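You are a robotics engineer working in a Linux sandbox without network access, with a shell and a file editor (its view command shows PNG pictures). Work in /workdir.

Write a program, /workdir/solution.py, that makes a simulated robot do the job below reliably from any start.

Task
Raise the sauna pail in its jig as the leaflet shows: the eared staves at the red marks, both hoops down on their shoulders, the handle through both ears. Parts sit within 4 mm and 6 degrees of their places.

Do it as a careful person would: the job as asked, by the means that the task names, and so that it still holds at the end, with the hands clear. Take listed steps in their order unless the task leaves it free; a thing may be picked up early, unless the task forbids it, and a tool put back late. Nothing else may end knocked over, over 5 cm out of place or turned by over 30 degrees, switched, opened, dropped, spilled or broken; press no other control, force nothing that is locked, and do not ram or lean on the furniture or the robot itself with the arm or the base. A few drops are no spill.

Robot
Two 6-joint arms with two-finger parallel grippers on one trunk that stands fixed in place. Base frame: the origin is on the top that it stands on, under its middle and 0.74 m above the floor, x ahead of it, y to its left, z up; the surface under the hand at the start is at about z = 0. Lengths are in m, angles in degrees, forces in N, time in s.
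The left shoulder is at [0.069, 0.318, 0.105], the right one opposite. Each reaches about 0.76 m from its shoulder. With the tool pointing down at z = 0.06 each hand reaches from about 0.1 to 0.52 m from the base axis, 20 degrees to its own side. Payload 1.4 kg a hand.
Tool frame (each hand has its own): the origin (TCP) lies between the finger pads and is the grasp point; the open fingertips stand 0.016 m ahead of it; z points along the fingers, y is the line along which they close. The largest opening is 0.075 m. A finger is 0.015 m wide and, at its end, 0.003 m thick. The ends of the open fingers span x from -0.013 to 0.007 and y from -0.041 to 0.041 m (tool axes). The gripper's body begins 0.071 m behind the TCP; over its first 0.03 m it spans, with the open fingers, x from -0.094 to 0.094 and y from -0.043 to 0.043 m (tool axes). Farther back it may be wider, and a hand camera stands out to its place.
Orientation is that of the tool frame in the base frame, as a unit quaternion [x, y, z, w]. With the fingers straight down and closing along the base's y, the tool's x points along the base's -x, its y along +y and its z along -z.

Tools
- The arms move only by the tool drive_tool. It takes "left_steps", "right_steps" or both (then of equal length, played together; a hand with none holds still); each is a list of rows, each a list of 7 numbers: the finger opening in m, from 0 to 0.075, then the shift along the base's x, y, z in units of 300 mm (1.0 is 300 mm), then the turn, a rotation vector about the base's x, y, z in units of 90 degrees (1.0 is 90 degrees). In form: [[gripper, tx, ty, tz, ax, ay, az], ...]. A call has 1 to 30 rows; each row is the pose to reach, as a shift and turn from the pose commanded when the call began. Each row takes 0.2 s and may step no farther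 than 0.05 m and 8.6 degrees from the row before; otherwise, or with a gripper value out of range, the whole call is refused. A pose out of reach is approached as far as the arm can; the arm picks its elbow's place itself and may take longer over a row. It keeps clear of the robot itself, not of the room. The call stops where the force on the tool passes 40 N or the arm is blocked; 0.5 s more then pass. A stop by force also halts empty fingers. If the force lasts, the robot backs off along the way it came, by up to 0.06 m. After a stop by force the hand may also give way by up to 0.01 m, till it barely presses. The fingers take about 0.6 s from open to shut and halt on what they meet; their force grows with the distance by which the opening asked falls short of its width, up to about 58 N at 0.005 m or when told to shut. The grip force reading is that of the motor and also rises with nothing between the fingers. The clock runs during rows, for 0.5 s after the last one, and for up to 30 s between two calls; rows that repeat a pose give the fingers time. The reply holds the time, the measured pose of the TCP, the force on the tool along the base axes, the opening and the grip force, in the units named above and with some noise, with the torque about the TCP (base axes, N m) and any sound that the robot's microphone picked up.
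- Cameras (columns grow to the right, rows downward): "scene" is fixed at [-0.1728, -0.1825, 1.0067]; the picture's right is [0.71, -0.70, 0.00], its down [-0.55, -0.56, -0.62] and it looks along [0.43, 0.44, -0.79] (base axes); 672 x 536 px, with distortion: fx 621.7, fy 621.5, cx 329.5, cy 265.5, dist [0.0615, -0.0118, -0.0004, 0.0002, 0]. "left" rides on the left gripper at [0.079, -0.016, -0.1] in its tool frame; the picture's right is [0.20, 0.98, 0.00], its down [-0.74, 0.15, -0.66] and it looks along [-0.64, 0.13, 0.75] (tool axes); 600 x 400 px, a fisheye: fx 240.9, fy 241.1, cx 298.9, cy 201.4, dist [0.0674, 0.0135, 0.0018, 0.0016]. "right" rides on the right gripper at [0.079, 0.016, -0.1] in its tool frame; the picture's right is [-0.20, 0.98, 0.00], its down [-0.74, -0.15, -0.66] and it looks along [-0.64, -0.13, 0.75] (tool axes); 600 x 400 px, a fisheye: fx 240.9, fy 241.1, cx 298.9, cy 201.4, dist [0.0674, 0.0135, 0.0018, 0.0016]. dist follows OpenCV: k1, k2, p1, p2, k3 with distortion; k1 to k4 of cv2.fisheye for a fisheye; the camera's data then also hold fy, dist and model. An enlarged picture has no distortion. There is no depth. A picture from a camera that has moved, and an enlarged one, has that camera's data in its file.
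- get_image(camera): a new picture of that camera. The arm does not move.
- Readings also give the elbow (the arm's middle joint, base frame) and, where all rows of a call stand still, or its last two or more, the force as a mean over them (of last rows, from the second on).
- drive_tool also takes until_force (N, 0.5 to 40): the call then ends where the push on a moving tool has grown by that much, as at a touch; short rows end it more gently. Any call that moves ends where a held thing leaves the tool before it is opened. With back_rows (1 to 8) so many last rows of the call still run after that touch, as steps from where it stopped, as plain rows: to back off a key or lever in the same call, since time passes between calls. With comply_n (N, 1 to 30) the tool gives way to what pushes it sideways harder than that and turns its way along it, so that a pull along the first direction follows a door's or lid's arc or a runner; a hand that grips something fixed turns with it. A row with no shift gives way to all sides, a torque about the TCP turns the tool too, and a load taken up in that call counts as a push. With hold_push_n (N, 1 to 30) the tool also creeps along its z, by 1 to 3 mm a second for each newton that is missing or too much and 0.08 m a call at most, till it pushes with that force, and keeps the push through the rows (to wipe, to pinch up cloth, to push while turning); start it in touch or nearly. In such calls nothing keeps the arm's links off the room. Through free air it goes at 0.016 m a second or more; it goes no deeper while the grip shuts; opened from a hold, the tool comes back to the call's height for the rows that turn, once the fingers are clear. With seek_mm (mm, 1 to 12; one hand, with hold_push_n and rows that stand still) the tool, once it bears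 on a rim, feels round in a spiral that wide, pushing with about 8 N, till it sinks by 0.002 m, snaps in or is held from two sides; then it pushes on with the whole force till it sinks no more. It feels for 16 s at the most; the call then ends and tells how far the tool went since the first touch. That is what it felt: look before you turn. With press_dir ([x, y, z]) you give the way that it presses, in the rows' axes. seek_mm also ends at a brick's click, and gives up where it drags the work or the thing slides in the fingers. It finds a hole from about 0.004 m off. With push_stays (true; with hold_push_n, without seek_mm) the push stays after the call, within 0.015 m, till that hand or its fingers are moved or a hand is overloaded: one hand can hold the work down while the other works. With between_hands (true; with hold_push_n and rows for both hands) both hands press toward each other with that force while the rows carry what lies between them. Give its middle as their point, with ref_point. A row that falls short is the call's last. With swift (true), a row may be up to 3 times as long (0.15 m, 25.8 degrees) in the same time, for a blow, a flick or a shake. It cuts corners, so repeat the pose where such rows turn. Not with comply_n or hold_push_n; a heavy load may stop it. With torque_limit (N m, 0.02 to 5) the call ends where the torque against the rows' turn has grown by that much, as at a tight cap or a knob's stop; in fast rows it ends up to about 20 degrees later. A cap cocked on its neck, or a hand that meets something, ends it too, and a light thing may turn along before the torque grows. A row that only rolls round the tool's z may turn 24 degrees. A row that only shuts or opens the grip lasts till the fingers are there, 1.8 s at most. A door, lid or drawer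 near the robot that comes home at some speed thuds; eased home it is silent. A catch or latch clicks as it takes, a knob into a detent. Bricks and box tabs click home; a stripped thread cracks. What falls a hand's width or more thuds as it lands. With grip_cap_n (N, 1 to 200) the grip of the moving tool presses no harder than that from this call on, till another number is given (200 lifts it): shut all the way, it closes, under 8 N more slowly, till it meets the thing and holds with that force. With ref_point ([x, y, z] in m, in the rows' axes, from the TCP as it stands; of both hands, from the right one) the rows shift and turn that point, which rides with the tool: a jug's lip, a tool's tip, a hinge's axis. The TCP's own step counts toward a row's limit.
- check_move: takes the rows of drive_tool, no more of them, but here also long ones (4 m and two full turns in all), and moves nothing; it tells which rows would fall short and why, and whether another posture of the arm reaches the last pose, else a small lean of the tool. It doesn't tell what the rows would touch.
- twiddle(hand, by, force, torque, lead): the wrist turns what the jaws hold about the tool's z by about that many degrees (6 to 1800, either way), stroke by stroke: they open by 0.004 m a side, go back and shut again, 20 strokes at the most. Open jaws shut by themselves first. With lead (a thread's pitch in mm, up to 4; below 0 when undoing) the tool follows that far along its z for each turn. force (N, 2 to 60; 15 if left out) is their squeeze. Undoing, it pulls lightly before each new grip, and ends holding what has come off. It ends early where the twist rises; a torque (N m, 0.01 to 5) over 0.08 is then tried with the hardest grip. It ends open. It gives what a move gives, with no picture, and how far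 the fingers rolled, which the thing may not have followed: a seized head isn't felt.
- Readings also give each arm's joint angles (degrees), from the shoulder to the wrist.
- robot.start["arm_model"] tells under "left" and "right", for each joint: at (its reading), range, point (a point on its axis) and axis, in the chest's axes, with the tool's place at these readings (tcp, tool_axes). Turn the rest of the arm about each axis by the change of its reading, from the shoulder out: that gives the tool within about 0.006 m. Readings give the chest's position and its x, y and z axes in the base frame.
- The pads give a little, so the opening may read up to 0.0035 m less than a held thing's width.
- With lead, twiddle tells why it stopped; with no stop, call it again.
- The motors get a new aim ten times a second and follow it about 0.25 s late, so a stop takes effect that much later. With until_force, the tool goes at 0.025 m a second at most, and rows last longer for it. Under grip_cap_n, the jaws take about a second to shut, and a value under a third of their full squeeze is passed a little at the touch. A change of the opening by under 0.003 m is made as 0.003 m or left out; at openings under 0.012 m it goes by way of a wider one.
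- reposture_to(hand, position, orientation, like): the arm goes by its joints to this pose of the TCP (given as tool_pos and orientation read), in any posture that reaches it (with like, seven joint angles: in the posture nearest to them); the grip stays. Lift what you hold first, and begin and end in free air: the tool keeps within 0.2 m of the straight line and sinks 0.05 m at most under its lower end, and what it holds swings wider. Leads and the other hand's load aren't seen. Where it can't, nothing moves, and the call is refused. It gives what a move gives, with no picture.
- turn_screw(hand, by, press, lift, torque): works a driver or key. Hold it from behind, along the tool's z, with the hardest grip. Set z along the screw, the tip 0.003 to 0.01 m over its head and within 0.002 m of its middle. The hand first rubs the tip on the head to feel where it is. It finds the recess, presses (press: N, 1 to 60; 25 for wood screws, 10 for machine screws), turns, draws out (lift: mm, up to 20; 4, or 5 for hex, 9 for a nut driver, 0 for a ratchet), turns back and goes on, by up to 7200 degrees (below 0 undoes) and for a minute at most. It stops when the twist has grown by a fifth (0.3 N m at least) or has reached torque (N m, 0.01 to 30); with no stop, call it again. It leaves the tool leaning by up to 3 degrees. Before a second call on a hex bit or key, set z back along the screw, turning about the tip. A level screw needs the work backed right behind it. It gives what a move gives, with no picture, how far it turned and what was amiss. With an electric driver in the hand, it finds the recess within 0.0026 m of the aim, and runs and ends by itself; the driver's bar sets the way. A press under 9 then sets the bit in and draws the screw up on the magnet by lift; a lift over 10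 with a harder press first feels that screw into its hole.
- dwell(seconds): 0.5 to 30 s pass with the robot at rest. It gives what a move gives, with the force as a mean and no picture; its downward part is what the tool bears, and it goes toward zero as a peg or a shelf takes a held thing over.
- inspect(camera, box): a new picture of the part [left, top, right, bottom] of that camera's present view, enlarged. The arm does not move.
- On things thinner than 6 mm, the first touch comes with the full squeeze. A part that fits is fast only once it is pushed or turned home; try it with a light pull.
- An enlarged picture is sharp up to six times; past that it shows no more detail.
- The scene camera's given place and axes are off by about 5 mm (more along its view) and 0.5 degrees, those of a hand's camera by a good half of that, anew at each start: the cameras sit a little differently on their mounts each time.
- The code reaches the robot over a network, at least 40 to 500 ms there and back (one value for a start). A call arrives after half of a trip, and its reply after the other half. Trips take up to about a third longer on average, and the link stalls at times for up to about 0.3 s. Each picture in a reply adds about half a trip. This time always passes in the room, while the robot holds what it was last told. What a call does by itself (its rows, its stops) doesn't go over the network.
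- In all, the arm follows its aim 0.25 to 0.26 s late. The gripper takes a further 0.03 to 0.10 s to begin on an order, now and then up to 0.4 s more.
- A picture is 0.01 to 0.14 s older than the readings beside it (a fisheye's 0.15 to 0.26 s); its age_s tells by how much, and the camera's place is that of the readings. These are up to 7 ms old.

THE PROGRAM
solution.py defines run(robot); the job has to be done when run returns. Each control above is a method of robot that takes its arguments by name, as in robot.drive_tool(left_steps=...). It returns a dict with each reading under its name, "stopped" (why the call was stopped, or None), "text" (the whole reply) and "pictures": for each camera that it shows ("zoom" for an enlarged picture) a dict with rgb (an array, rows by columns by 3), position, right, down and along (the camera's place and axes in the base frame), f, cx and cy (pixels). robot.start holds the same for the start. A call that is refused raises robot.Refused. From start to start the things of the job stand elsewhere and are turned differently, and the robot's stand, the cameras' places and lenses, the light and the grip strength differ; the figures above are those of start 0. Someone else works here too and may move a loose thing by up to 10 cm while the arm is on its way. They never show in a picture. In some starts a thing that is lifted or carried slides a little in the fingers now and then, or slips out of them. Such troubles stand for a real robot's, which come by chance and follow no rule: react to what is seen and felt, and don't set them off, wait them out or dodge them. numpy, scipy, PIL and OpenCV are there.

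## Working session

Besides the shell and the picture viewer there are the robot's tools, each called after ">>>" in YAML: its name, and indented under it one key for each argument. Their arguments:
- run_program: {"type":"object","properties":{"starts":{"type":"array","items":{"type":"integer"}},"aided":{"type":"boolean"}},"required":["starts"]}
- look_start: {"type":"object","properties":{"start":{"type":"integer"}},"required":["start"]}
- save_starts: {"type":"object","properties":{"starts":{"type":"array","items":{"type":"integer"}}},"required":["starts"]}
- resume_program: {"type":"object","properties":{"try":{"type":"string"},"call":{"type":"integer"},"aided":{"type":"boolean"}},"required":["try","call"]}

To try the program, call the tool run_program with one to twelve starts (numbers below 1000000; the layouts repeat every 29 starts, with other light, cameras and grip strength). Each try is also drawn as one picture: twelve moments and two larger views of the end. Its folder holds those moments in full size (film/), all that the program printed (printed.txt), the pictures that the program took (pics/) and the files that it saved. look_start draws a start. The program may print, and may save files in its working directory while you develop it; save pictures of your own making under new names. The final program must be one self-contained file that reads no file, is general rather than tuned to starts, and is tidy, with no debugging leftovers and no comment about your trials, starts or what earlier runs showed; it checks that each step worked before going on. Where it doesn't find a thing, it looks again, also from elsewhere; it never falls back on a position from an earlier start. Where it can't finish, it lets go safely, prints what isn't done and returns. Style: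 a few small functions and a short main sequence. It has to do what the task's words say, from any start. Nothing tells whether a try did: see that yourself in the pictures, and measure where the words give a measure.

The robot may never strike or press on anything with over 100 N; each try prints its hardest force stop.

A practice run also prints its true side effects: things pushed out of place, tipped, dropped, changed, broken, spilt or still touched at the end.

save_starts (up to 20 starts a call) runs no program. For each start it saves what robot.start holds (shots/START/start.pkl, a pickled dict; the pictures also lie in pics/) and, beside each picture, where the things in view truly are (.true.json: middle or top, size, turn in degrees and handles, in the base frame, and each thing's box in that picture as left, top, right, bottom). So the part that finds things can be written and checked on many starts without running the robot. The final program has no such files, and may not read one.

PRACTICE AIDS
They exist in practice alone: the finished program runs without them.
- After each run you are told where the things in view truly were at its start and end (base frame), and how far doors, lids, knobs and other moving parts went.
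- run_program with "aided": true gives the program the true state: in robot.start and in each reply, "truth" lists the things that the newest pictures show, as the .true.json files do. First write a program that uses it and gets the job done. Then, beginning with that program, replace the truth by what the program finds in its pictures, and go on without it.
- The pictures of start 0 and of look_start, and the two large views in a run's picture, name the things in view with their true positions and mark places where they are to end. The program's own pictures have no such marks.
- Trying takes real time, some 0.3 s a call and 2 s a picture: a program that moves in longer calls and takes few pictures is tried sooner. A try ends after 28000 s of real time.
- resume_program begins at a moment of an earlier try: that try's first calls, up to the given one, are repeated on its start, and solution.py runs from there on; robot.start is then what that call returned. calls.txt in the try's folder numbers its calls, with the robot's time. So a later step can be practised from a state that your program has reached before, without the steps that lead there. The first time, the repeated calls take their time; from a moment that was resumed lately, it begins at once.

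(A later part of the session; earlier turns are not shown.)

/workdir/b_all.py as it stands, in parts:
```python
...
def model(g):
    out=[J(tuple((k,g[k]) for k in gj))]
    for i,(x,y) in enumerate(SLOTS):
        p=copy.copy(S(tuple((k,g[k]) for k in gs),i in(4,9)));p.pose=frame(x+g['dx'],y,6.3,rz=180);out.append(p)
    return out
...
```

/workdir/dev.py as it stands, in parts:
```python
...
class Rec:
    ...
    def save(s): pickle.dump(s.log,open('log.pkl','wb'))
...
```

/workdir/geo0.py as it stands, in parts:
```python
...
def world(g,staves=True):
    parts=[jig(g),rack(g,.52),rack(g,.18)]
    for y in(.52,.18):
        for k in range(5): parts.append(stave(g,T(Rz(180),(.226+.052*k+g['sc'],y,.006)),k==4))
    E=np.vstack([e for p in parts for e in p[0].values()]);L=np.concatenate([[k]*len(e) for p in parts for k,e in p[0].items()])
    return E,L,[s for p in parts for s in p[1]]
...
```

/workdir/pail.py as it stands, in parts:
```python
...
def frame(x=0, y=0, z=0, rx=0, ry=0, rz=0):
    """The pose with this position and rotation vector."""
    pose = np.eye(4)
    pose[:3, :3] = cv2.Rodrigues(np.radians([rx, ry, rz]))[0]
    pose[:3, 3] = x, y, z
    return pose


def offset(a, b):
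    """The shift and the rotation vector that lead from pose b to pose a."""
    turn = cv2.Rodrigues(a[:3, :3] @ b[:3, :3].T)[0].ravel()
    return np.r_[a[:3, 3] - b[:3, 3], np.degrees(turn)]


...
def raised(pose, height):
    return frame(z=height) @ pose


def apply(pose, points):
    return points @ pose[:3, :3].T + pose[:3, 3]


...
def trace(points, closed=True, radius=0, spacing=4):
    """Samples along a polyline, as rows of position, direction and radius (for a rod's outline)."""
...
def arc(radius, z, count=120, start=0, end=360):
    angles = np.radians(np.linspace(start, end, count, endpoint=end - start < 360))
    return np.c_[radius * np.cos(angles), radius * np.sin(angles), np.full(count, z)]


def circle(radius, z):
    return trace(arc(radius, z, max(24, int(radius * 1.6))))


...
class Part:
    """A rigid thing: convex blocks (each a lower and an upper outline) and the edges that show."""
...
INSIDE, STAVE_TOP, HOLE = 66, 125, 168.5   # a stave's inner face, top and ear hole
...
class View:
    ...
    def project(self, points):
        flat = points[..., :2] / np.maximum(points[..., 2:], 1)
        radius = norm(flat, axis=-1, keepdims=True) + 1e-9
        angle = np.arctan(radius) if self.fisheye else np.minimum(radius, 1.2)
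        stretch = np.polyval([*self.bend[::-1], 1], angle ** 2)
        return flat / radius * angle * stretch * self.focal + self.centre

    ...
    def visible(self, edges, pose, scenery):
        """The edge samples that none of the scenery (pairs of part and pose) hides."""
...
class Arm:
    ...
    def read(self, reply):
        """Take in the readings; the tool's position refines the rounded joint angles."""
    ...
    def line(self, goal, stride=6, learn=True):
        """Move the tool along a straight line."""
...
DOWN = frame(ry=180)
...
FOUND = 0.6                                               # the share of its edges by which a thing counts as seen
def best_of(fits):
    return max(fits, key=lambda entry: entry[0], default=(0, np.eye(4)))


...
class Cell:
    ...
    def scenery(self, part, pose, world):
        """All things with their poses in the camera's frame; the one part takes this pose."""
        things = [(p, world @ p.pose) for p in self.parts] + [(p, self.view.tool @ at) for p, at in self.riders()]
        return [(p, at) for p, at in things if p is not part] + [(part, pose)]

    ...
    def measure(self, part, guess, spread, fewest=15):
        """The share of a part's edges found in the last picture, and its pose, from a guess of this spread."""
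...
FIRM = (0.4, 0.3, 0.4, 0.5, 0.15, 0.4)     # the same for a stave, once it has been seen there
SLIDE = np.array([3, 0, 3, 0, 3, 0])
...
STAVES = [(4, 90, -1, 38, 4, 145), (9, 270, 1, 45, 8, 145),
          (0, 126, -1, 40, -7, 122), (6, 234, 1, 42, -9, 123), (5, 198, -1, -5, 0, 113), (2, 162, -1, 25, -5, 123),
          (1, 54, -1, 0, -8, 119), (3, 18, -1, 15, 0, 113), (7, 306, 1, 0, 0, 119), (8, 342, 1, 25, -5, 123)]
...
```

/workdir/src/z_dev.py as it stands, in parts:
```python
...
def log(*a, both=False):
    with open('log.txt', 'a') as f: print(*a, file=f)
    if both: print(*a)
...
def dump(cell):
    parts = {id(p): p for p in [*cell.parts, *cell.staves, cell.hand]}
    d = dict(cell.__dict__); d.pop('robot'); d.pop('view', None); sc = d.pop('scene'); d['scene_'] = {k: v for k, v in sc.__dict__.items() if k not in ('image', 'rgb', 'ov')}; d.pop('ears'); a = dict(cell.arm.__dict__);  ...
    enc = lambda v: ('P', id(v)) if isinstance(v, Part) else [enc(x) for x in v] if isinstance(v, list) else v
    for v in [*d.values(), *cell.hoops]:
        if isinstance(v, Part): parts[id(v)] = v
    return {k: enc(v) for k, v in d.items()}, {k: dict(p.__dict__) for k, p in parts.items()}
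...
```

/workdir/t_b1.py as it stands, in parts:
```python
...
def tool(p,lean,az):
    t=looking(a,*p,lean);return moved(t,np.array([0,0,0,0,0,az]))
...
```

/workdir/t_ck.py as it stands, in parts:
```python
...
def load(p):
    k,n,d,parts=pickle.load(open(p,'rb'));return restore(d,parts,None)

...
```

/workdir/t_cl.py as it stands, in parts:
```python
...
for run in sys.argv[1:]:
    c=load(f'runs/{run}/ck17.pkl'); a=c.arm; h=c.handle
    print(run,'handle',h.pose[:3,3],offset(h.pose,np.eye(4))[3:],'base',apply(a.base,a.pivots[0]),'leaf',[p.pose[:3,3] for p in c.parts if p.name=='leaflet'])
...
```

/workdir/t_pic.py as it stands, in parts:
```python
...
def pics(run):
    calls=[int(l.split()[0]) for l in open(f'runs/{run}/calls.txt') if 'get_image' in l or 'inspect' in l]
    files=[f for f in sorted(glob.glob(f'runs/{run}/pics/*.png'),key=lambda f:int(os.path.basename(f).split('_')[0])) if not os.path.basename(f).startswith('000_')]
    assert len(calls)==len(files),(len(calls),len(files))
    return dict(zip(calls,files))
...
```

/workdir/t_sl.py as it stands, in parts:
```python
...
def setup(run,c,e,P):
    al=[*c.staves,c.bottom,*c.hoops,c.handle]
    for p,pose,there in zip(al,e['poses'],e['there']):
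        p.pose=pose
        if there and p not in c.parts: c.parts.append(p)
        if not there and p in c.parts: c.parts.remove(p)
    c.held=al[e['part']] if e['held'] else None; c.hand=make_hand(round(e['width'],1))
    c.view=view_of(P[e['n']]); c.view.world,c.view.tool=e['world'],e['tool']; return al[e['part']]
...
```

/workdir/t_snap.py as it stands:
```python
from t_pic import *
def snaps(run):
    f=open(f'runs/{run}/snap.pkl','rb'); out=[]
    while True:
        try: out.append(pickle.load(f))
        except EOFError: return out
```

View /workdir/v/a.png

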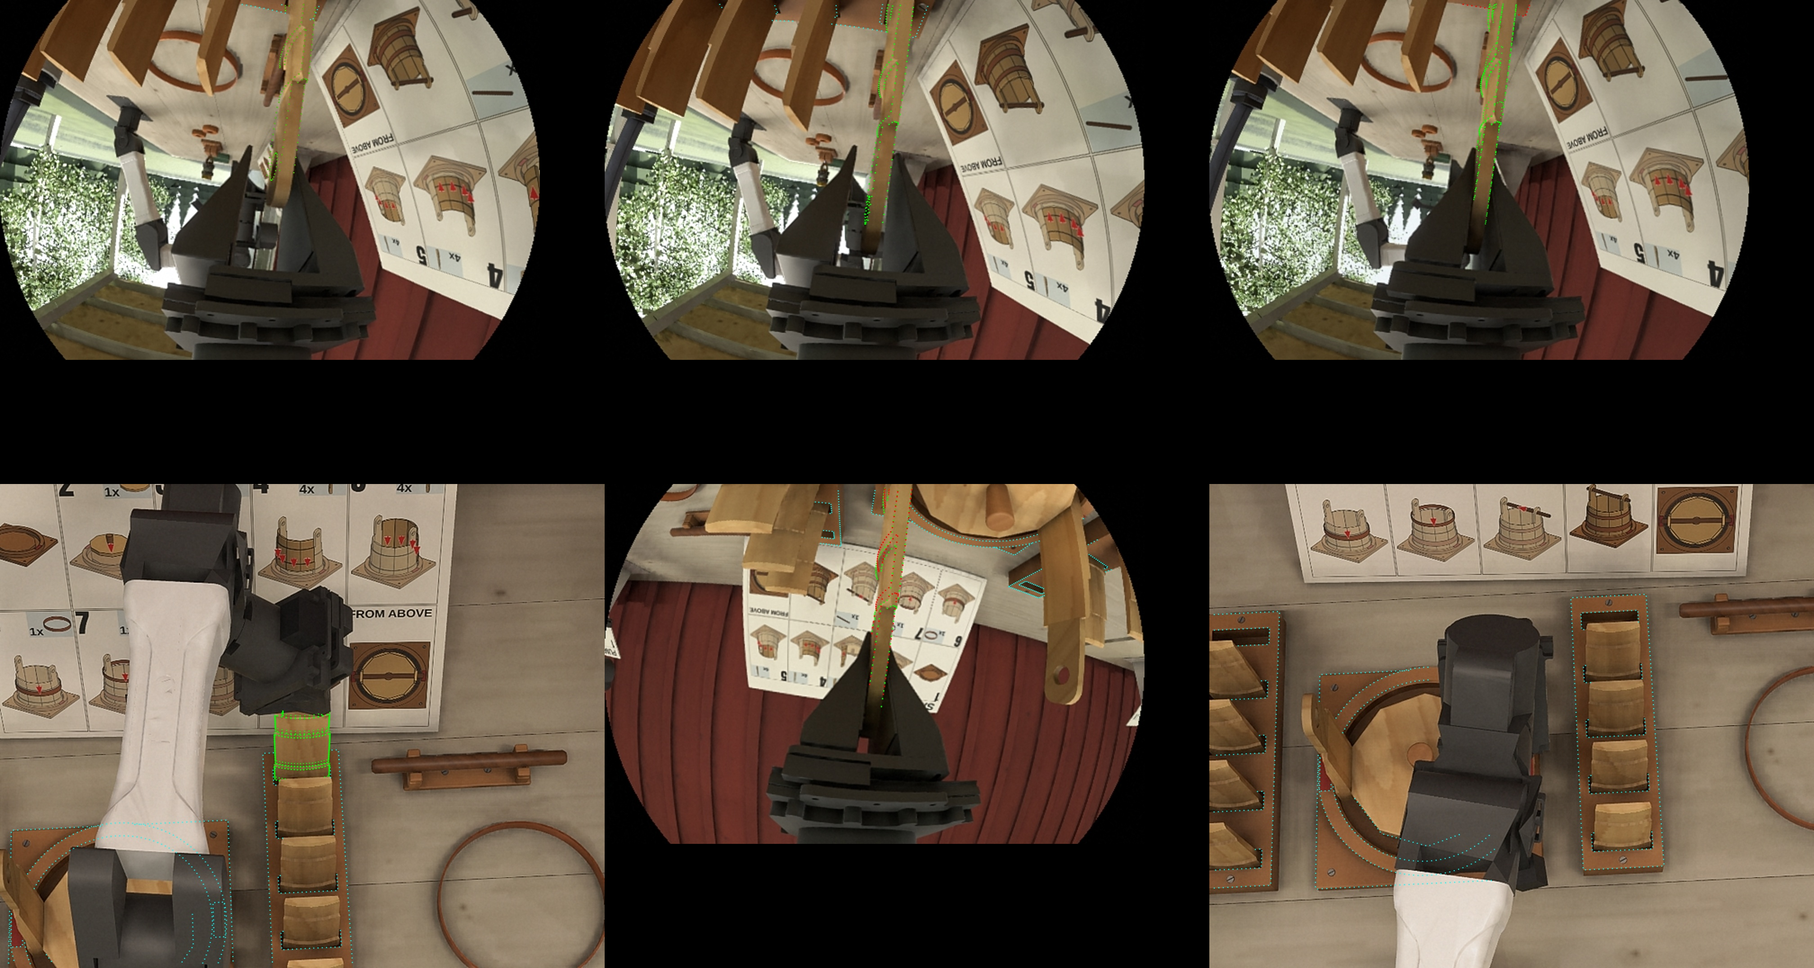

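```bash
cd /workdir; awk '/^== 17 /,/^== 18 /' runs/037_start57/log.txt | grep -E "eared" | head -16 | cut -c1-100; python3 - <<'E'
from t_snap import *
run='037_start57'; P=pics(run); ns=[n for n,f in P.items() if 'zoom' in f and n>625]; print(ns)
a=cv2.imread(f'runs/{run}/ov/{ns[0]:04d}.jpg'); b=cv2.resize(cv2.imread(P[ns[0]]),a.shape[1::-1],interpolation=cv2.INTER_CUBIC); print(a.shape)
cv2.imwrite('v/a.png',cv2.resize(np.hstack([a,b]),None,fx=0.8,fy=0.8))
E
```

```text
   [625] eared stave 0.77 n142 [-0.34  0.48  0.01 -0.   -0.05  0.22]
   [625] eared stave 0.75 n141 [-0.53  0.28  0.07 -0.31  1.5   0.1 ]
   [625] eared stave 0.67 n155 [-0.7   0.08  0.11 -0.55  3.15  0.01]
   [625] eared stave 0.41 n121 [ 0.37  0.31 -0.03 -0.46  1.55  0.32]
   [625] eared stave 0.79 n135 [-0.11 -0.48 -0.03 -0.16 -0.11 -0.14]
   [625] eared stave 0.80 n135 [-0.03 -0.73  0.05 -0.33  1.41 -0.11]
   [625] eared stave 0.82 n136 [ 0.07 -0.96  0.11 -0.5   2.9  -0.  ]
   [625] eared stave 0.79 n136 [ 0.19 -1.08  0.17 -0.66  4.32  0.17]
   [650] eared stave 0.53 n130 [ 0.   -0.    0.   -0.09  0.19  0.01]
   [650] eared stave 0.68 n84 [ 0.   -0.15  0.09  0.56  0.    0.01]
   [657] eared stave 0.58 n129 [ 0.01 -0.    0.01 -0.08  0.18  0.02]
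   [657] eared stave 0.80 n84 [0.   0.24 0.11 0.09 0.   0.  ]
   [705] eared stave 0.69 n72 [ 0.   -0.    0.   -0.07  0.12 -0.03]
   [705] eared stave 0.69 n72 [ 0.01 -0.01  0.01 -0.    0.   -0.01]
   [712] eared stave 0.70 n70 [ 0.   -0.    0.   -0.07  0.11 -0.03]
   [712] eared stave 0.72 n71 [ 0.   -0.06 -0.02 -0.03  0.   -0.01]
[650, 657, 705, 712]
(1200, 1200, 3)
```

View /workdir/v/a.png

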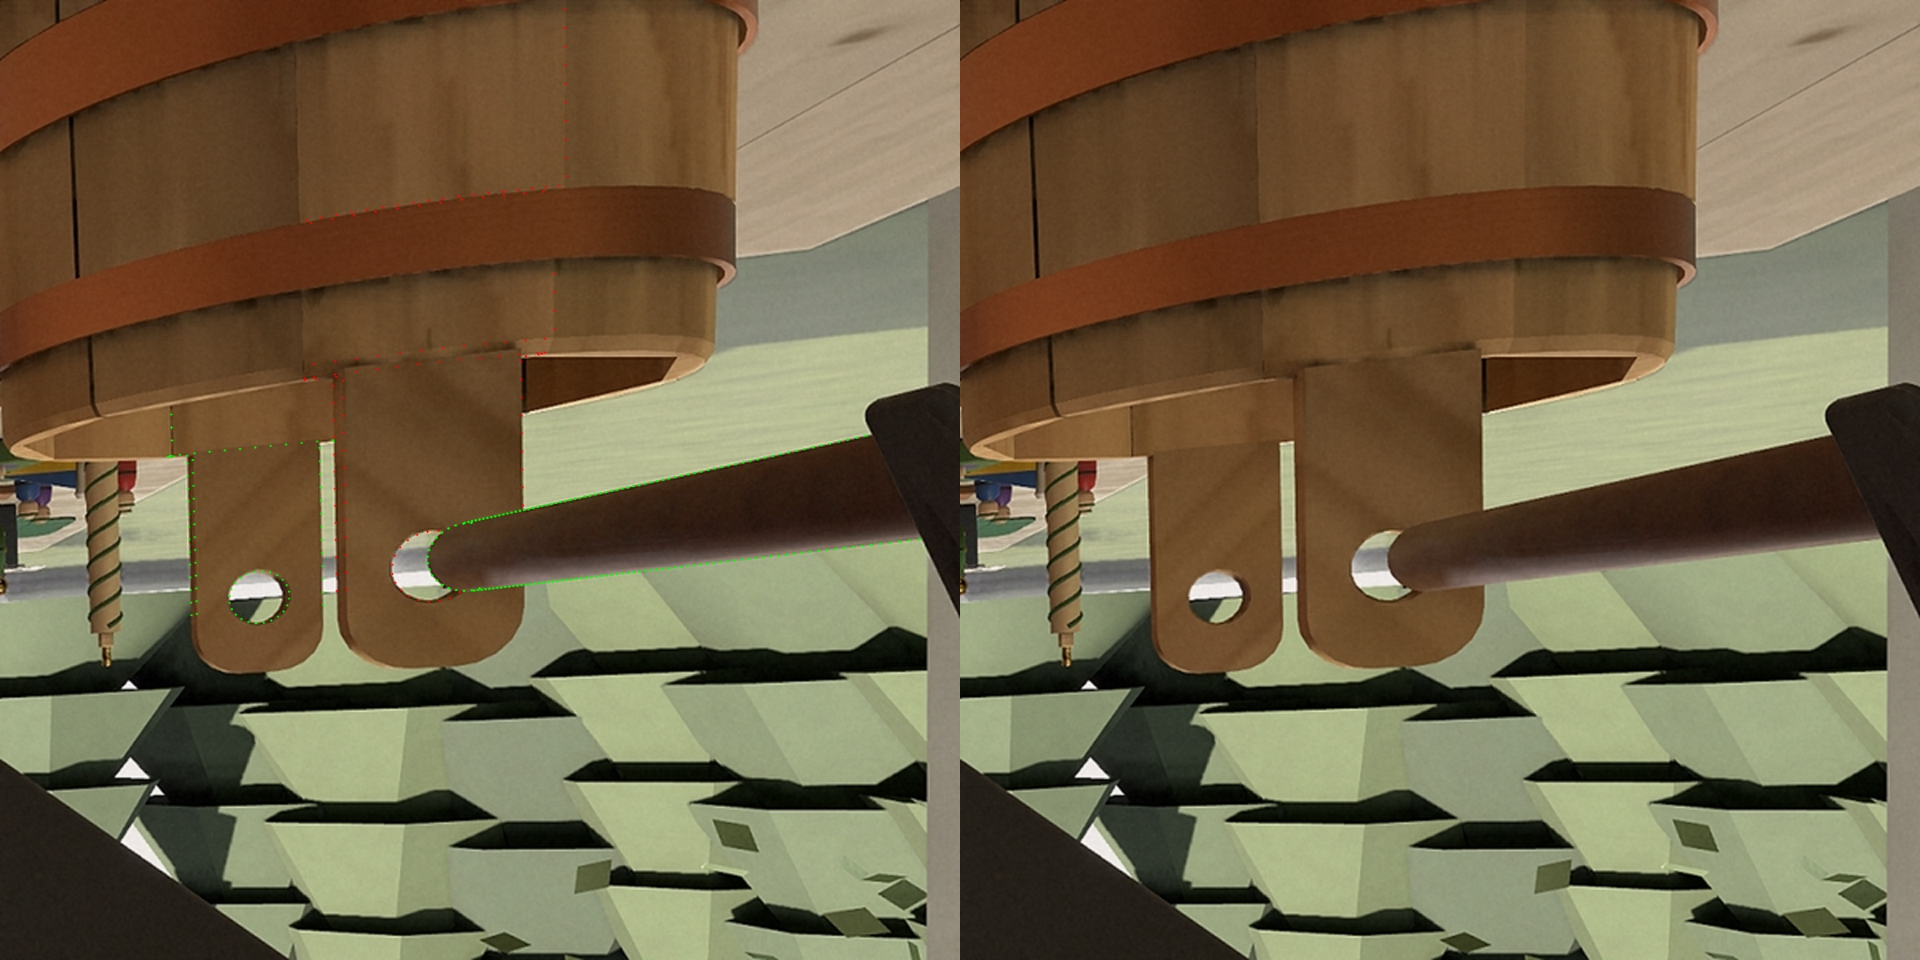

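```bash
cd /workdir; cat > t_e2.py <<'E'
from t_sl import *
run='037_start57'; P=pics(run); c=load(f'runs/{run}/ck17.pkl')
e=[e for e in snaps(run) if e['n']==657][-1]; setup(run,c,e,P); v=c.view; out=[]
for ear,x in ((c.ears[-1],7),(c.ears[1],0)):
    ys,zs=np.meshgrid(np.arange(-22,22,.05),np.arange(195,150,-.05))
    pts=np.stack([0*ys+x,ys,zs],-1); px=v.project(apply(v.world@ear.pose,pts)).astype(np.float32)
    im=cv2.remap(v.rgb,px,None,cv2.INTER_CUBIC).copy(); im=(255*(im/255)**0.7).astype(np.uint8)
    f=lambda y,z:(int((y+22)*20),int((195-z)*20))
    cv2.circle(im,f(0,168.5),153,(255,0,0),1)
    for r,top in ((12,187.5),):
        for s in (1,-1):
            for a in range(0,91,5): cv2.circle(im,f(s*(16-r+r*np.cos(np.radians(a))),top-r+r*np.sin(np.radians(a))),2,(255,0,0),-1)
    for z in range(155,195,5): cv2.line(im,f(-22,z),f(-20,z),(0,0,255),1); cv2.putText(im,str(z),f(-20,z),0,.5,(0,0,255))
    out.append(im)
Image.fromarray(np.hstack(out)).save('v/a.png')
E
python3 t_e2.py
```

```text
(no output)
```

View /workdir/v/a.png

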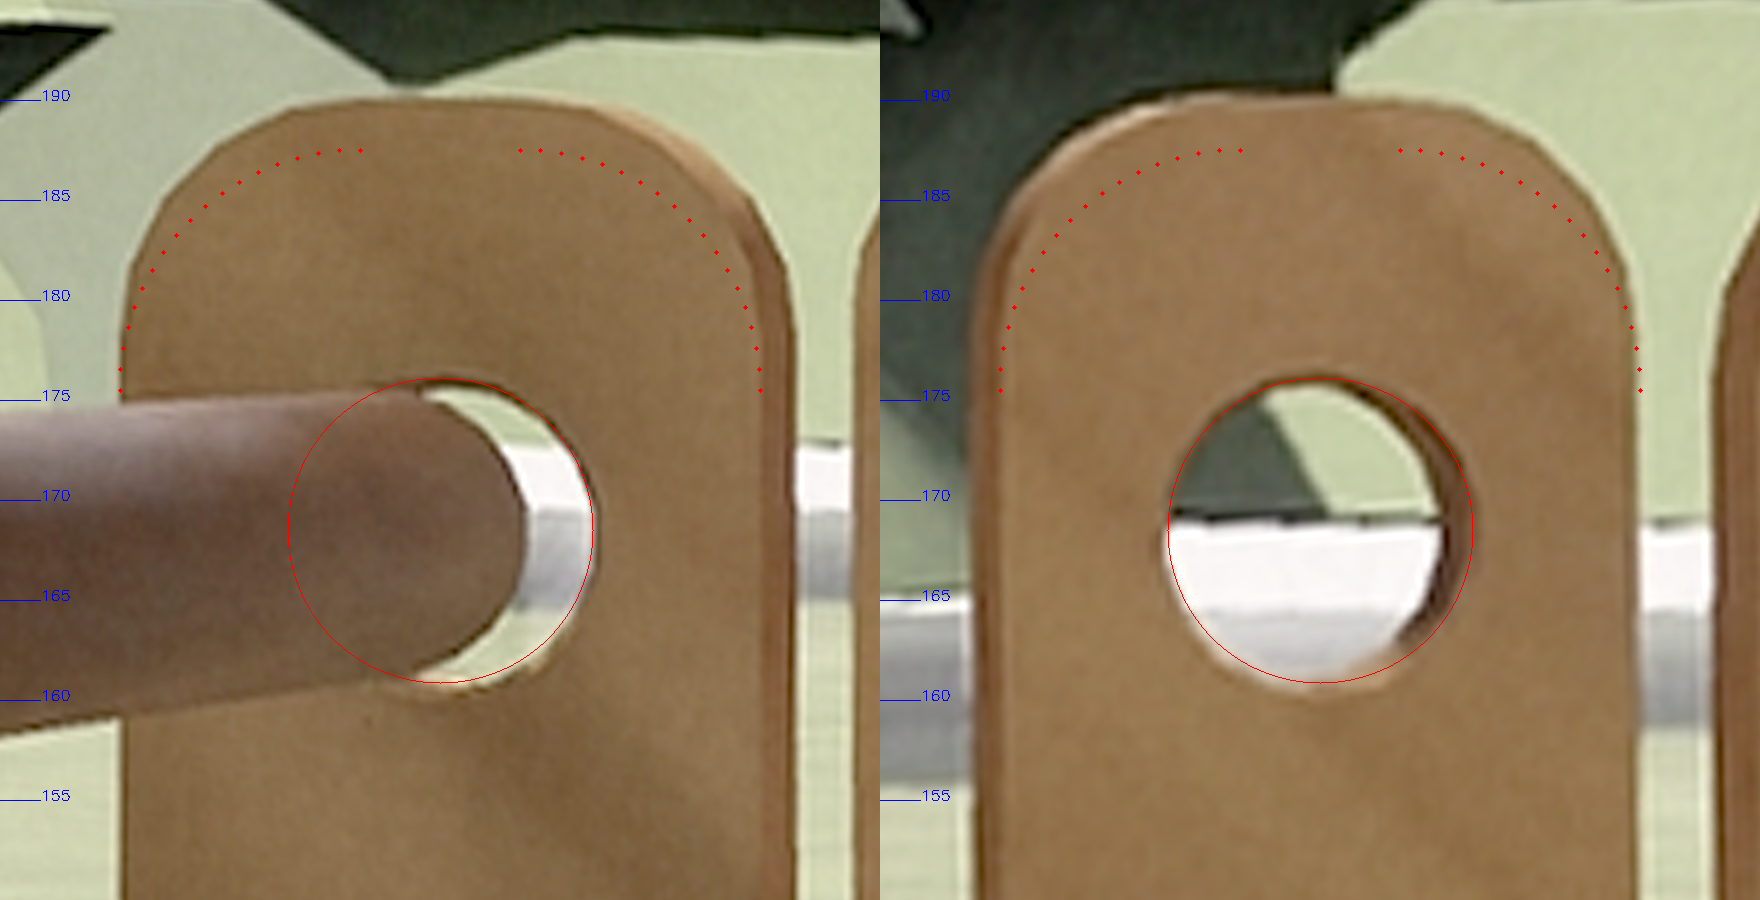

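```bash
cd /workdir; cat > t_e3.py <<'E'
"""collect held-stave hand pictures at the seat with a reference grip"""
from t_sl import *
import glob
D=[]
for d in sorted(glob.glob('runs/03[67]_start*')):
    if not os.path.exists(d+'/snap.pkl'): continue
    run=d[5:]; P=pics(run); sn=snaps(run); log=open(d+'/log.txt').read()
    slid=[int(l.split()[3]) for l in log.split('\n') if 'SLID' in l and 'stave' in l]
    for part in range(10):
        es=[e for e in sn if e['held'] and e['part']==part]
        lo,hi=es[0]['n'],es[-1]['n']
        if any(lo-1<=n<=hi+1 for n in slid) or hi-lo>45: continue
        ns=sorted({e['n'] for e in es if e['fisheye']})
        scene=max([e['r'][0] for e in es if not e['fisheye'] and e['n']==ns[0]+1],default=0)
        e=[e for e in es if e['n']==ns[1]][0]
        D.append((run,P[ns[1]],e,scene))
pickle.dump(D,open('held.pkl','wb')); print(len(D))
import collections
for part in range(10): print(part,[round(d[3],2) for d in D if d[2]['part']==part])
E
python3 t_e3.py
cat > t_e4.py <<'E'
from t_sl import *
import time
S.fit=S._fit
D=pickle.load(open('held.pkl','rb')); c=load('runs/037_start57/ck02.pkl')
def current(c,p,grip,tool):
    share,steady=c.measure(p,grip,FIRM,100)
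    guesses=[inv(tool)@raised(tool@grip,-d) for d in (0,6,12) if share]
    s2,slid=best_of(c.measure(p,g,FIRM+SLIDE,100) for g in guesses)
    if s2>max(.45,share)+.1: return slid,True
    return (steady if share>FOUND else grip),False
def evaluate(est,model=None,parts=range(10),slides=(0,4,8,12,20),every=1,turn=2.5,verbose=False):
    rng=np.random.default_rng(1); R={}; t=time.time()
    for run,f,e,scene in [d for d in D if d[2]['part'] in parts][::every]:
        p=setup(run,c,e,{e['n']:f}); tool=inv(e['world'])@e['tool']; ref=e['grip']
        if model: m=model(e['part'] in (4,9),p.pose); p.edges,p.planes=m.edges,m.planes
        for d in slides:
            wrong=frame(ry=rng.normal()*turn*(d>0))@inv(tool)@raised(tool@ref,d)
            pose,flag=est(c,p,wrong,tool); o=offset(inv(ref)@pose,np.eye(4))
            R.setdefault((e['part'] in (4,9),d),[]).append((abs(o[1]),abs(o[2]),abs(o[3]),flag))
            if verbose and (abs(o[1])>2 or abs(o[2])>2): print(run,e['n'],e['part'],d,o,flag)
    for k,v in sorted(R.items()):
        v=np.array(v); print('eared' if k[0] else 'plain',k[1],'n',len(v),'flag %.2f'%v[:,3].mean(),'side med/90%',np.percentile(v[:,0],[50,90]),'up',np.percentile(v[:,1],[50,90]),'ok %.2f'%np.mean((v[:,0]<2)&(v[:,1]<2.5)))
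    print('time',round(time.time()-t))
if __name__=='__main__':
    evaluate(current,parts=(4,9)); evaluate(current,parts=(0,1,2,3,5,6,7,8),every=3)
E
python3 t_e4.py
```

```text
168
0 [np.float64(0.83), np.float64(0.5), 0, np.float64(0.86), 0, np.float64(0.82), 0, 0, np.float64(0.9), 0, 0, np.float64(0.91), 0, np.float64(0.84), np.float64(0.83), 0, 0, np.float64(0.37)]
1 [np.float64(0.86), np.float64(0.85), np.float64(0.49), np.float64(0.82), np.float64(0.29), np.float64(0.83), np.float64(0.82), np.float64(0.21), np.float64(0.86), np.float64(0.27), np.float64(0.82), np.float64(0.91), np.float64(0.26), np.float64(0.86), np.float64(0.69), np.float64(0.43), np.float64(0.4)]
2 [np.float64(0.92), np.float64(0.93), np.float64(0.94), np.float64(0.91), 0, np.float64(0.92), np.float64(0.93), np.float64(0.92), 0, 0, np.float64(0.9), np.float64(0.81), np.float64(0.45), 0, 0, np.float64(0.96), np.float64(0.98), np.float64(0.6)]
3 [np.float64(0.79), np.float64(0.84), np.float64(0.89), 0, np.float64(0.47), np.float64(0.83), np.float64(0.82), np.float64(0.44), np.float64(0.8), np.float64(0.49), np.float64(0.81), np.float64(0.91), 0, np.float64(0.86), 0, np.float64(0.73), np.float64(0.7)]
4 [np.float64(0.78), np.float64(0.84), np.float64(0.9), np.float64(0.83), np.float64(0.9), np.float64(0.71), np.float64(0.9), np.float64(0.86), np.float64(0.82), np.float64(0.87), np.float64(0.91), np.float64(0.89), np.float64(0.84), np.float64(0.74)]
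5 [np.float64(0.93), np.float64(0.82), 0, np.float64(0.92), 0, np.float64(0.89), np.float64(0.83), 0, np.float64(0.91), 0, np.float64(0.84), np.float64(0.92), np.float64(0.94), np.float64(0.91), np.float64(0.87), 0, 0, np.float64(0.9)]
6 [np.float64(0.94), np.float64(0.85), np.float64(0.91), 0, np.float64(0.89), np.float64(0.85), 0, np.float64(0.91), 0, np.float64(0.88), np.float64(0.96), np.float64(0.93), np.float64(0.91), 0, np.float64(0.62), np.float64(0.87)]
7 [np.float64(0.83), np.float64(0.78), np.float64(0.77), np.float64(0.87), np.float64(0.73), np.float64(0.81), 0, np.float64(0.71), np.float64(0.85), np.float64(0.66), 0, np.float64(0.93), np.float64(0.23), np.float64(0.88), np.float64(0.85), np.float64(0.85), np.float64(0.65), np.float64(0.82)]
8 [np.float64(0.8), np.float64(0.72), np.float64(0.29), np.float64(0.87), np.float64(0.46), np.float64(0.83), np.float64(0.38), np.float64(0.86), np.float64(0.41), np.float64(0.71), np.float64(0.91), np.float64(0.8), np.float64(0.83), np.float64(0.86), np.float64(0.62), np.float64(0.33), np.float64(0.86)]
9 [np.float64(0.79), np.float64(0.3), np.float64(0.8), np.float64(0.51), np.float64(0.87), np.float64(0.84), np.float64(0.76), np.float64(0.96), np.float64(0.76), np.float64(0.87), np.float64(0.88), np.float64(0.87), np.float64(0.11), np.float64(0.57), np.float64(0.84)]
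eared 0 n 29 flag 0.00 side med/90% [0.1  0.18] up [0.07 0.17] ok 1.00
eared 4 n 29 flag 0.55 side med/90% [1.87 3.74] up [1.26 3.95] ok 0.28
eared 8 n 29 flag 0.72 side med/90% [2.1  5.35] up [1.15 8.1 ] ok 0.41
eared 12 n 29 flag 0.86 side med/90% [1.91 4.1 ] up [ 0.59 11.97] ok 0.48
eared 20 n 29 flag 0.90 side med/90% [3.38 5.26] up [5.5  9.63] ok 0.24
time 40
plain 0 n 47 flag 0.00 side med/90% [0.07 0.24] up [0.06 0.17] ok 1.00
plain 4 n 47 flag 0.83 side med/90% [0.29 1.73] up [0.79 3.84] ok 0.77
plain 8 n 47 flag 0.91 side med/90% [0.19 2.  ] up [0.5  4.24] ok 0.85
plain 12 n 47 flag 1.00 side med/90% [0.23 1.05] up [0.3 1.2] ok 0.96
plain 20 n 47 flag 0.96 side med/90% [0.86 3.7 ] up [2.75 6.52] ok 0.45
time 51
```

```bash
cd /workdir; cat > t_e5.py <<'E'
from t_e4 import *
def mk(sp=1,ledge=0,outl=True):
  @functools.cache
  def build(eared):
    def outline(radius, z, inner=INSIDE):
        flat = [(inner, 0.321 * inner, z), (inner, -0.321 * inner, z)]
        return np.r_[arc(radius, z, 7, -17.83, 17.83), flat] - (INSIDE, 0, 0)
    steps = [(80.8, 2, 32), (77.7, 32, 92), (74.2, 92, 122.5)]
    blocks = [(outline(r, z0), outline(r, z1)) for r, z0, z1 in steps]
    blocks += [(outline(78.8, 0, INSIDE + 2), blocks[0][0]), (blocks[2][1], outline(72, STAVE_TOP))]
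    edges = [trace(cut[:7], False) for block in blocks[:3] for cut in block]
    edges += [trace([low[i], high[i]], False) for low, high in blocks[:3] for i in (0, 6, 7, 8)]
    edges += [trace(blocks[0][0][7:], False), trace(blocks[4][1])]
    edges += [trace(cut[side], False, spacing=sp) for cut in (blocks[3][0], blocks[4][1]) for side in ([6, 7], [8, 0])]
    if ledge: edges += [trace([blocks[k][1][i], blocks[k+1][0][i]], False, spacing=ledge) for k in (0,1) for i in (0,6)]
    if eared:
        corner = arc(12, 0, 6, 0, 90)[:, [2, 0, 1]] + (0, 4, 178)
        half = np.r_[[(0, 16, STAVE_TOP)], corner]
        head = np.r_[half, half[::-1] * (1, -1, 1)]
        blocks.append((head, head + (7, 0, 0)))
        edges += [trace(face, False) for face in blocks[-1]] if outl else [trace(face[side], False) for face in blocks[-1] for side in (slice(2), slice(-2, None))]
        edges += [trace([(0, y, 178), (7, y, 178)], False, r, sp) for y in (4, -4) for r in (12, -12)]
        edges += [trace([(x, y, HOLE + z) for y, z, _ in arc(7.65, 0, 24)]) for x in (0, 7)]
    return Part('s',blocks,edges)
  return lambda eared,pose: build(eared)
def wide(depths=(0,6,12,18,24),margin=.1,spread=SLIDE):
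  def est(c,p,grip,tool):
    share,steady=c.measure(p,grip,FIRM,100)
    guesses=[inv(tool)@raised(tool@grip,-d) for d in depths if share]
    s2,slid=best_of(c.measure(p,g,FIRM+spread,100) for g in guesses)
    if s2>max(.45,share)+margin: return slid,True
    return (steady if share>FOUND else grip),False
  return est
if __name__=='__main__':
  for name,m in (('sil',mk()),('sil .5',mk(.5)),('sil .5 ledge',mk(.5,.5)),('sil .3 ledge',mk(.3,.3))):
    print(name); evaluate(wide(),m,parts=(4,9),slides=(0,4,8,20))
E
python3 t_e5.py
```

```text
sil
eared 0 n 29 flag 0.00 side med/90% [0.12 0.24] up [0.08 0.29] ok 1.00
eared 4 n 29 flag 0.45 side med/90% [2.01 5.07] up [3.59 4.26] ok 0.24
eared 8 n 29 flag 0.79 side med/90% [2.07 4.55] up [0.81 7.96] ok 0.34
eared 20 n 29 flag 0.97 side med/90% [1.83 3.16] up [0.45 1.92] ok 0.55
time 55
sil .5
eared 0 n 29 flag 0.00 side med/90% [0.18 0.29] up [0.12 0.38] ok 1.00
eared 4 n 29 flag 0.45 side med/90% [2.23 4.68] up [3.04 4.11] ok 0.21
eared 8 n 29 flag 0.83 side med/90% [1.61 3.6 ] up [0.56 7.8 ] ok 0.41
eared 20 n 29 flag 0.97 side med/90% [1.5 3.2] up [0.35 1.35] ok 0.59
time 59
sil .5 ledge
eared 0 n 29 flag 0.00 side med/90% [0.18 0.37] up [0.11 0.35] ok 1.00
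eared 4 n 29 flag 0.62 side med/90% [1.1  3.77] up [0.67 4.19] ok 0.55
eared 8 n 29 flag 0.90 side med/90% [0.92 3.81] up [0.49 6.97] ok 0.66
eared 20 n 29 flag 1.00 side med/90% [0.93 3.73] up [0.33 1.1 ] ok 0.76
time 60
sil .3 ledge
eared 0 n 29 flag 0.00 side med/90% [0.15 0.45] up [0.12 0.35] ok 1.00
eared 4 n 29 flag 0.72 side med/90% [1.17 3.65] up [0.62 4.11] ok 0.52
eared 8 n 29 flag 0.90 side med/90% [0.89 3.69] up [0.46 2.8 ] ok 0.72
eared 20 n 29 flag 1.00 side med/90% [1.07 3.81] up [0.52 2.  ] ok 0.66
time 67
```

```bash
cd /workdir; cat > t_e6.py <<'E'
from t_e5 import *
m=mk(.5,.5); tiles=[]
for run,f,e,scene in [d for d in D if d[2]['part'] in (4,9)]:
    p=setup(run,c,e,{e['n']:f}); tool=inv(e['world'])@e['tool']; ref=e['grip']; q=m(True,0); p.edges,p.planes=q.edges,q.planes
    s0,st=c.measure(p,ref,FIRM,100); out=[]
    for k in range(3):
        s,g=c.measure(p,ref,FIRM+SLIDE,100); o=offset(inv(ref)@g,np.eye(4)); out.append('%.2f %s'%(s,o[[1,2,3]].round(1)))
    print(run[4:],e['part'],'scene %.2f steady %.2f |'%(scene,s0),*out)
    if len(tiles)<28 and len(tiles)%1==0:
        v=c.view; K=3; x0=270 if e['part']==4 else 280
        im=cv2.resize(v.rgb[0:300,x0:x0+90],None,fx=K,fy=K,interpolation=cv2.INTER_CUBIC); raw=im.copy()
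        pose=v.tool@st; ed=v.visible(p.edges,pose,c.scenery(p,pose,v.world))
        for u in v.outline(ed,pose)[1]: cv2.circle(im,tuple(np.round(((u-(x0,0)+.5)*K-.5)*16).astype(int)),14,(0,255,255),-1,cv2.LINE_AA,4)
        tiles+=[raw,im]
Image.fromarray(np.hstack([tiles[i] for i in (0,1,2,3,8,9,10,11)])).save('v/a.png')
E
python3 t_e6.py
```

```text
start38 4 scene 0.78 steady 0.66 | 0.65 [2.3 0.6 2.2] 0.67 [2.3 0.7 2.2] 0.66 [2.3 0.6 2.2]
start38 9 scene 0.79 steady 0.62 | 0.59 [-3.8  0.7 -1.7] 0.59 [-3.8  0.7 -1.7] 0.62 [-3.8  0.6 -1.7]
start44 4 scene 0.84 steady 0.77 | 0.79 [2.1 0.3 0.9] 0.78 [2.2 0.3 0.9] 0.79 [2.2 0.3 0.9]
start44 9 scene 0.30 steady 0.73 | 0.73 [-1.1  0.5 -0.2] 0.73 [-1.1  0.5 -0.1] 0.73 [-0.9  0.5 -0.1]
start47 4 scene 0.90 steady 0.74 | 0.73 [0.3 0.3 0.2] 0.74 [0.2 0.3 0.2] 0.73 [0.3 0.3 0.2]
start47 9 scene 0.80 steady 0.57 | 0.59 [-0.7  0.3 -0.2] 0.57 [-0.7  0.4 -0.2] 0.57 [-0.7  0.4 -0.2]
start49 4 scene 0.83 steady 0.74 | 0.73 [-0.9  0.7 -0.5] 0.75 [-1.   0.7 -0.5] 0.75 [-0.9  0.7 -0.5]
start49 9 scene 0.51 steady 0.61 | 0.69 [-3.3  1.1 -1.9] 0.68 [-3.2  1.  -1.8] 0.68 [-3.3  1.1 -1.9]
start50 4 scene 0.90 steady 0.79 | 0.78 [0.8 0.5 0.2] 0.79 [1.2 0.5 0.4] 0.79 [1.1 0.5 0.3]
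start50 9 scene 0.87 steady 0.63 | 0.67 [-0.7  1.2 -0.4] 0.66 [1.6 0.5 0.9] 0.69 [-0.7  1.2 -0.4]
start51 4 scene 0.71 steady 0.80 | 0.82 [-0.3  0.2 -0.4] 0.81 [-0.3  0.2 -0.4] 0.81 [ 0.1  0.2 -0.2]
start51 9 scene 0.84 steady 0.68 | 0.68 [0.1 0.1 0.1] 0.68 [0.  0.1 0.1] 0.68 [0.  0.1 0.1]
start52 4 scene 0.90 steady 0.81 | 0.83 [-1.2  0.2 -0.5] 0.83 [-1.2  0.2 -0.5] 0.83 [-1.1  0.2 -0.5]
start52 9 scene 0.76 steady 0.69 | 0.69 [-1.7  0.6 -0.3] 0.68 [-1.8  0.7 -0.4] 0.69 [-1.8  0.7 -0.4]
start54 4 scene 0.86 steady 0.72 | 0.74 [-0.9  0.3 -0.6] 0.75 [-0.8  0.3 -0.6] 0.74 [-0.8  0.3 -0.6]
start54 9 scene 0.96 steady 0.60 | 0.59 [-1.7  0.9 -0.9] 0.59 [-2.7  0.9 -1.4] 0.59 [-2.8  1.  -1.4]
start55 4 scene 0.82 steady 0.73 | 0.77 [-0.7  0.1 -0.3] 0.77 [-0.8  0.1 -0.3] 0.77 [-0.7  0.1 -0.3]
start55 9 scene 0.77 steady 0.67 | 0.68 [-0.9  0.6  0.1] 0.68 [-0.9  0.6  0.1] 0.68 [-0.8  0.6  0.1]
start56 4 scene 0.87 steady 0.85 | 0.84 [0.4 0.1 0.2] 0.86 [0.4 0.1 0.2] 0.87 [0.3 0.1 0.2]
start56 9 scene 0.87 steady 0.71 | 0.75 [-0.2  0.3  0.2] 0.73 [-0.2  0.3  0.2] 0.75 [-0.2  0.3  0.2]
start58 4 scene 0.91 steady 0.71 | 0.67 [2.7 0.6 2.1] 0.70 [2.8 0.6 2.2] 0.70 [2.7 0.5 2.1]
start58 9 scene 0.88 steady 0.51 | 0.51 [-7.2  1.4 -3.3] 0.55 [-6.6  1.4 -3. ] 0.54 [-7.   1.4 -3.2]
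start59 4 scene 0.89 steady 0.67 | 0.69 [0.8 0.3 0.1] 0.68 [0.7 0.2 0.1] 0.69 [0.9 0.3 0.1]
start59 9 scene 0.87 steady 0.63 | 0.68 [-3.7  1.6 -1.8] 0.69 [-3.7  1.6 -1.8] 0.70 [-3.7  1.6 -1.8]
start60 4 scene 0.84 steady 0.81 | 0.81 [0.1 0.3 0.1] 0.81 [0.2 0.3 0.1] 0.81 [0.2 0.3 0.1]
start60 9 scene 0.11 steady 0.63 | 0.65 [-3.7  0.7 -1.4] 0.65 [-3.6  0.8 -1.4] 0.65 [-3.7  0.8 -1.4]
start61 9 scene 0.57 steady 0.66 | 0.68 [-0.4  0.5  0.2] 0.70 [-0.3  0.5  0.2] 0.68 [-0.4  0.5  0.2]
start62 4 scene 0.74 steady 0.84 | 0.82 [ 0.3 -0.   0.2] 0.83 [ 0.3 -0.   0.2] 0.83 [ 0.3 -0.   0.2]
start62 9 scene 0.84 steady 0.66 | 0.70 [-0.8  0.5  0. ] 0.71 [-0.8  0.5  0. ] 0.70 [-0.7  0.5  0. ]
```

View /workdir/v/a.png

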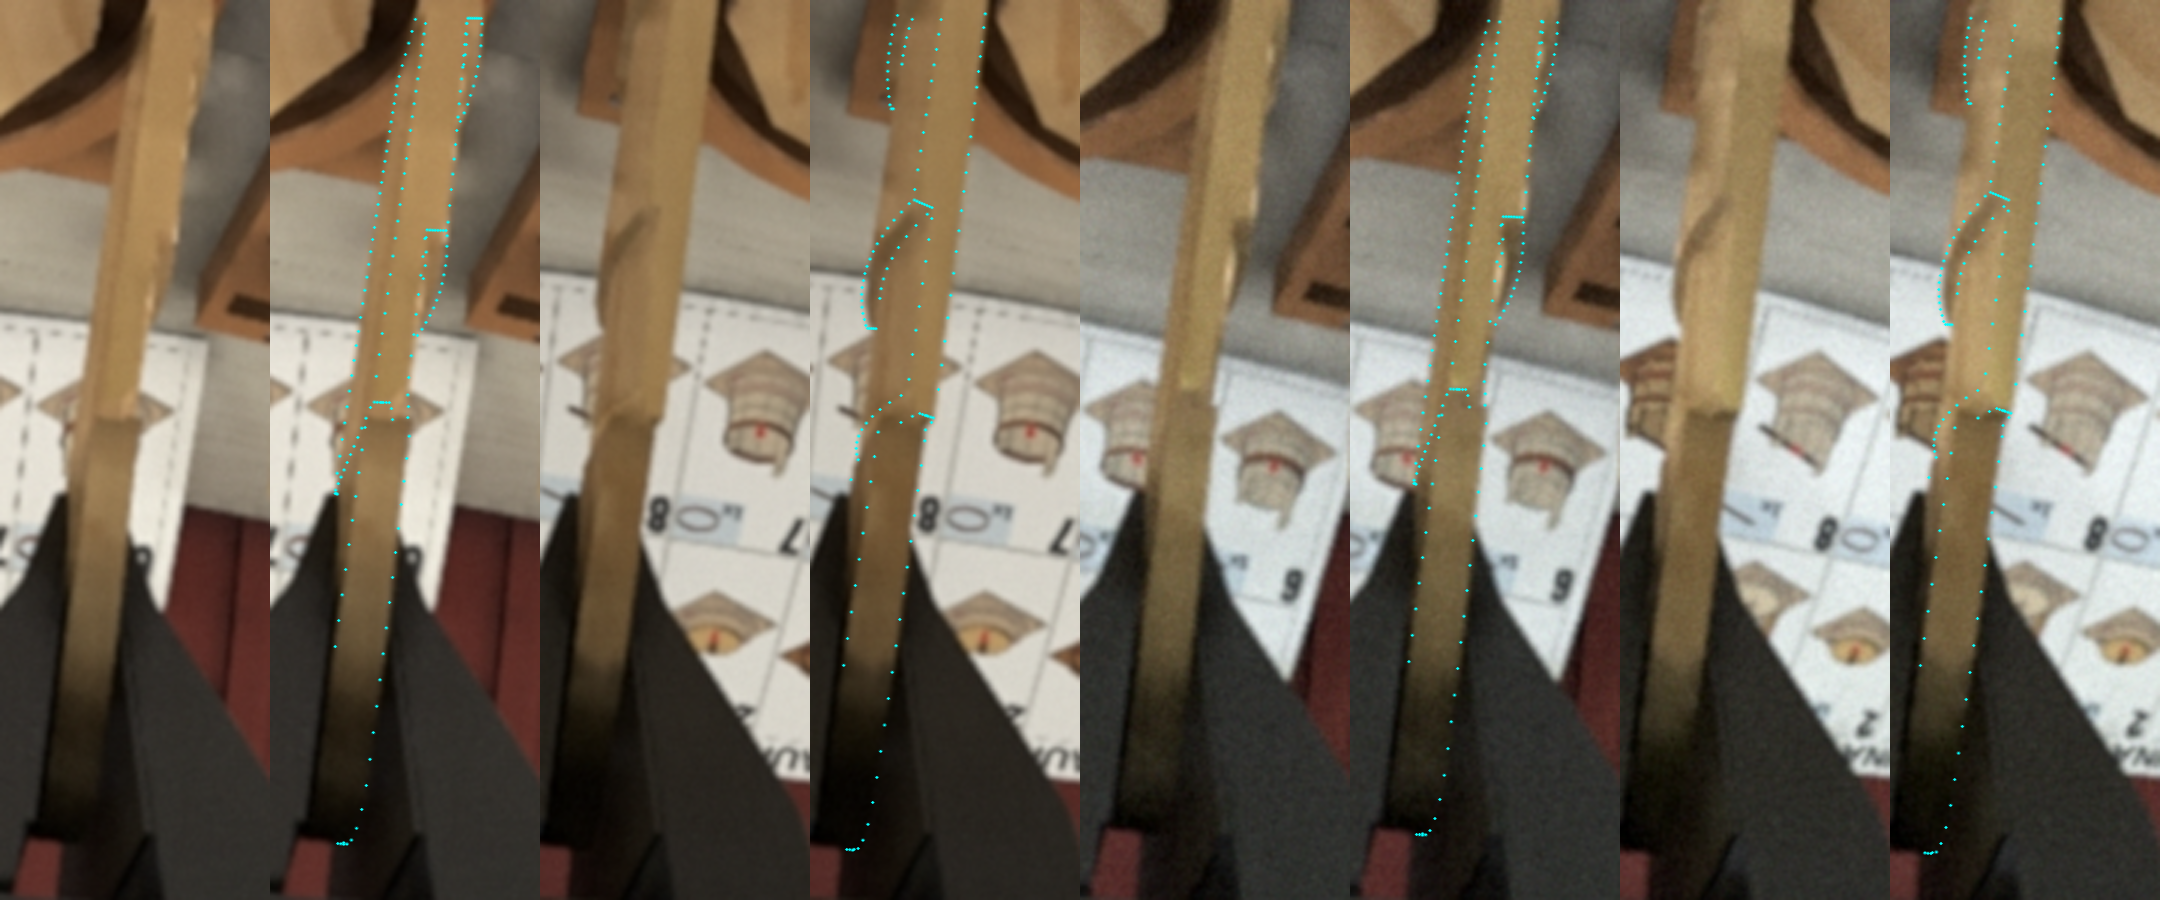

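```bash
cd /workdir; cat > t_e7.py <<'E'
from t_e4 import *
R={}
for run,f,e,scene in D:
    slot,angle,side,tilt,shift,height=[q for q in STAVES if q[0]==e['part']][0]
    grasp=frame(3.8, shift * side, height, rz=90 * side) @ DOWN @ frame(ry=-tilt)
    first=[x for x in snaps(run) if x['held'] and x['part']==e['part']][0]['grip'] if run not in R else [x for x in R[run] if x['held'] and x['part']==e['part']][0]['grip']
    if run not in R: R[run]=snaps(run)
    R.setdefault(slot,[]).append(np.r_[offset(e['r'][1]@grasp,np.eye(4)),offset(first@grasp,np.eye(4))])
for slot in [q[0] for q in STAVES]:
    v=np.array(R[slot]); print(slot,'final mean',v[:,[1,3,5]].mean(0),'sd',v[:,[1,3,5]].std(0),'| prior sd about final',(v[:,[7,9,11]]-v[:,[1,3,5]]).std(0),'mean',(v[:,[7,9,11]]-v[:,[1,3,5]]).mean(0))
E
python3 t_e7.py
```

```text
4 final mean [-0.32  0.01 -0.01] sd [0.11 0.1  0.14] | prior sd about final [0.47 0.18 0.19] mean [0.24 0.03 0.14]
9 final mean [-0.77  0.07 -0.2 ] sd [0.13 0.13 0.14] | prior sd about final [0.45 0.07 0.2 ] mean [ 0.25 -0.1   0.12]
0 final mean [-0.74  0.91 -0.52] sd [0.1  0.11 0.18] | prior sd about final [0.39 0.09 0.29] mean [-0.56 -0.62  0.48]
6 final mean [-0.49 -0.85  0.06] sd [0.11 0.11 0.17] | prior sd about final [0.34 0.19 0.24] mean [ 0.76  0.67 -0.23]
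5 final mean [-0.82  0.78 -0.68] sd [0.08 0.07 0.19] | prior sd about final [0.13 0.14 0.41] mean [-0.08 -0.63  0.68]
2 final mean [-0.66  0.83 -0.61] sd [0.09 0.12 0.17] | prior sd about final [0.25 0.13 0.18] mean [-0.24 -0.59  0.44]
1 final mean [-0.73  0.79  0.45] sd [0.11 0.15 0.25] | prior sd about final [0.19 0.19 0.31] mean [-0.01 -0.56 -0.49]
3 final mean [-0.87  0.59 -1.18] sd [0.1  0.05 0.22] | prior sd about final [0.17 0.16 0.28] mean [-0.37 -0.26  1.16]
7 final mean [-0.43 -0.63  0.41] sd [0.12 0.09 0.15] | prior sd about final [0.32 0.12 0.25] mean [ 0.62  0.63 -0.51]
8 final mean [-0.46 -0.77  0.14] sd [0.11 0.14 0.27] | prior sd about final [0.32 0.13 0.29] mean [ 0.76  0.7  -0.3 ]
```

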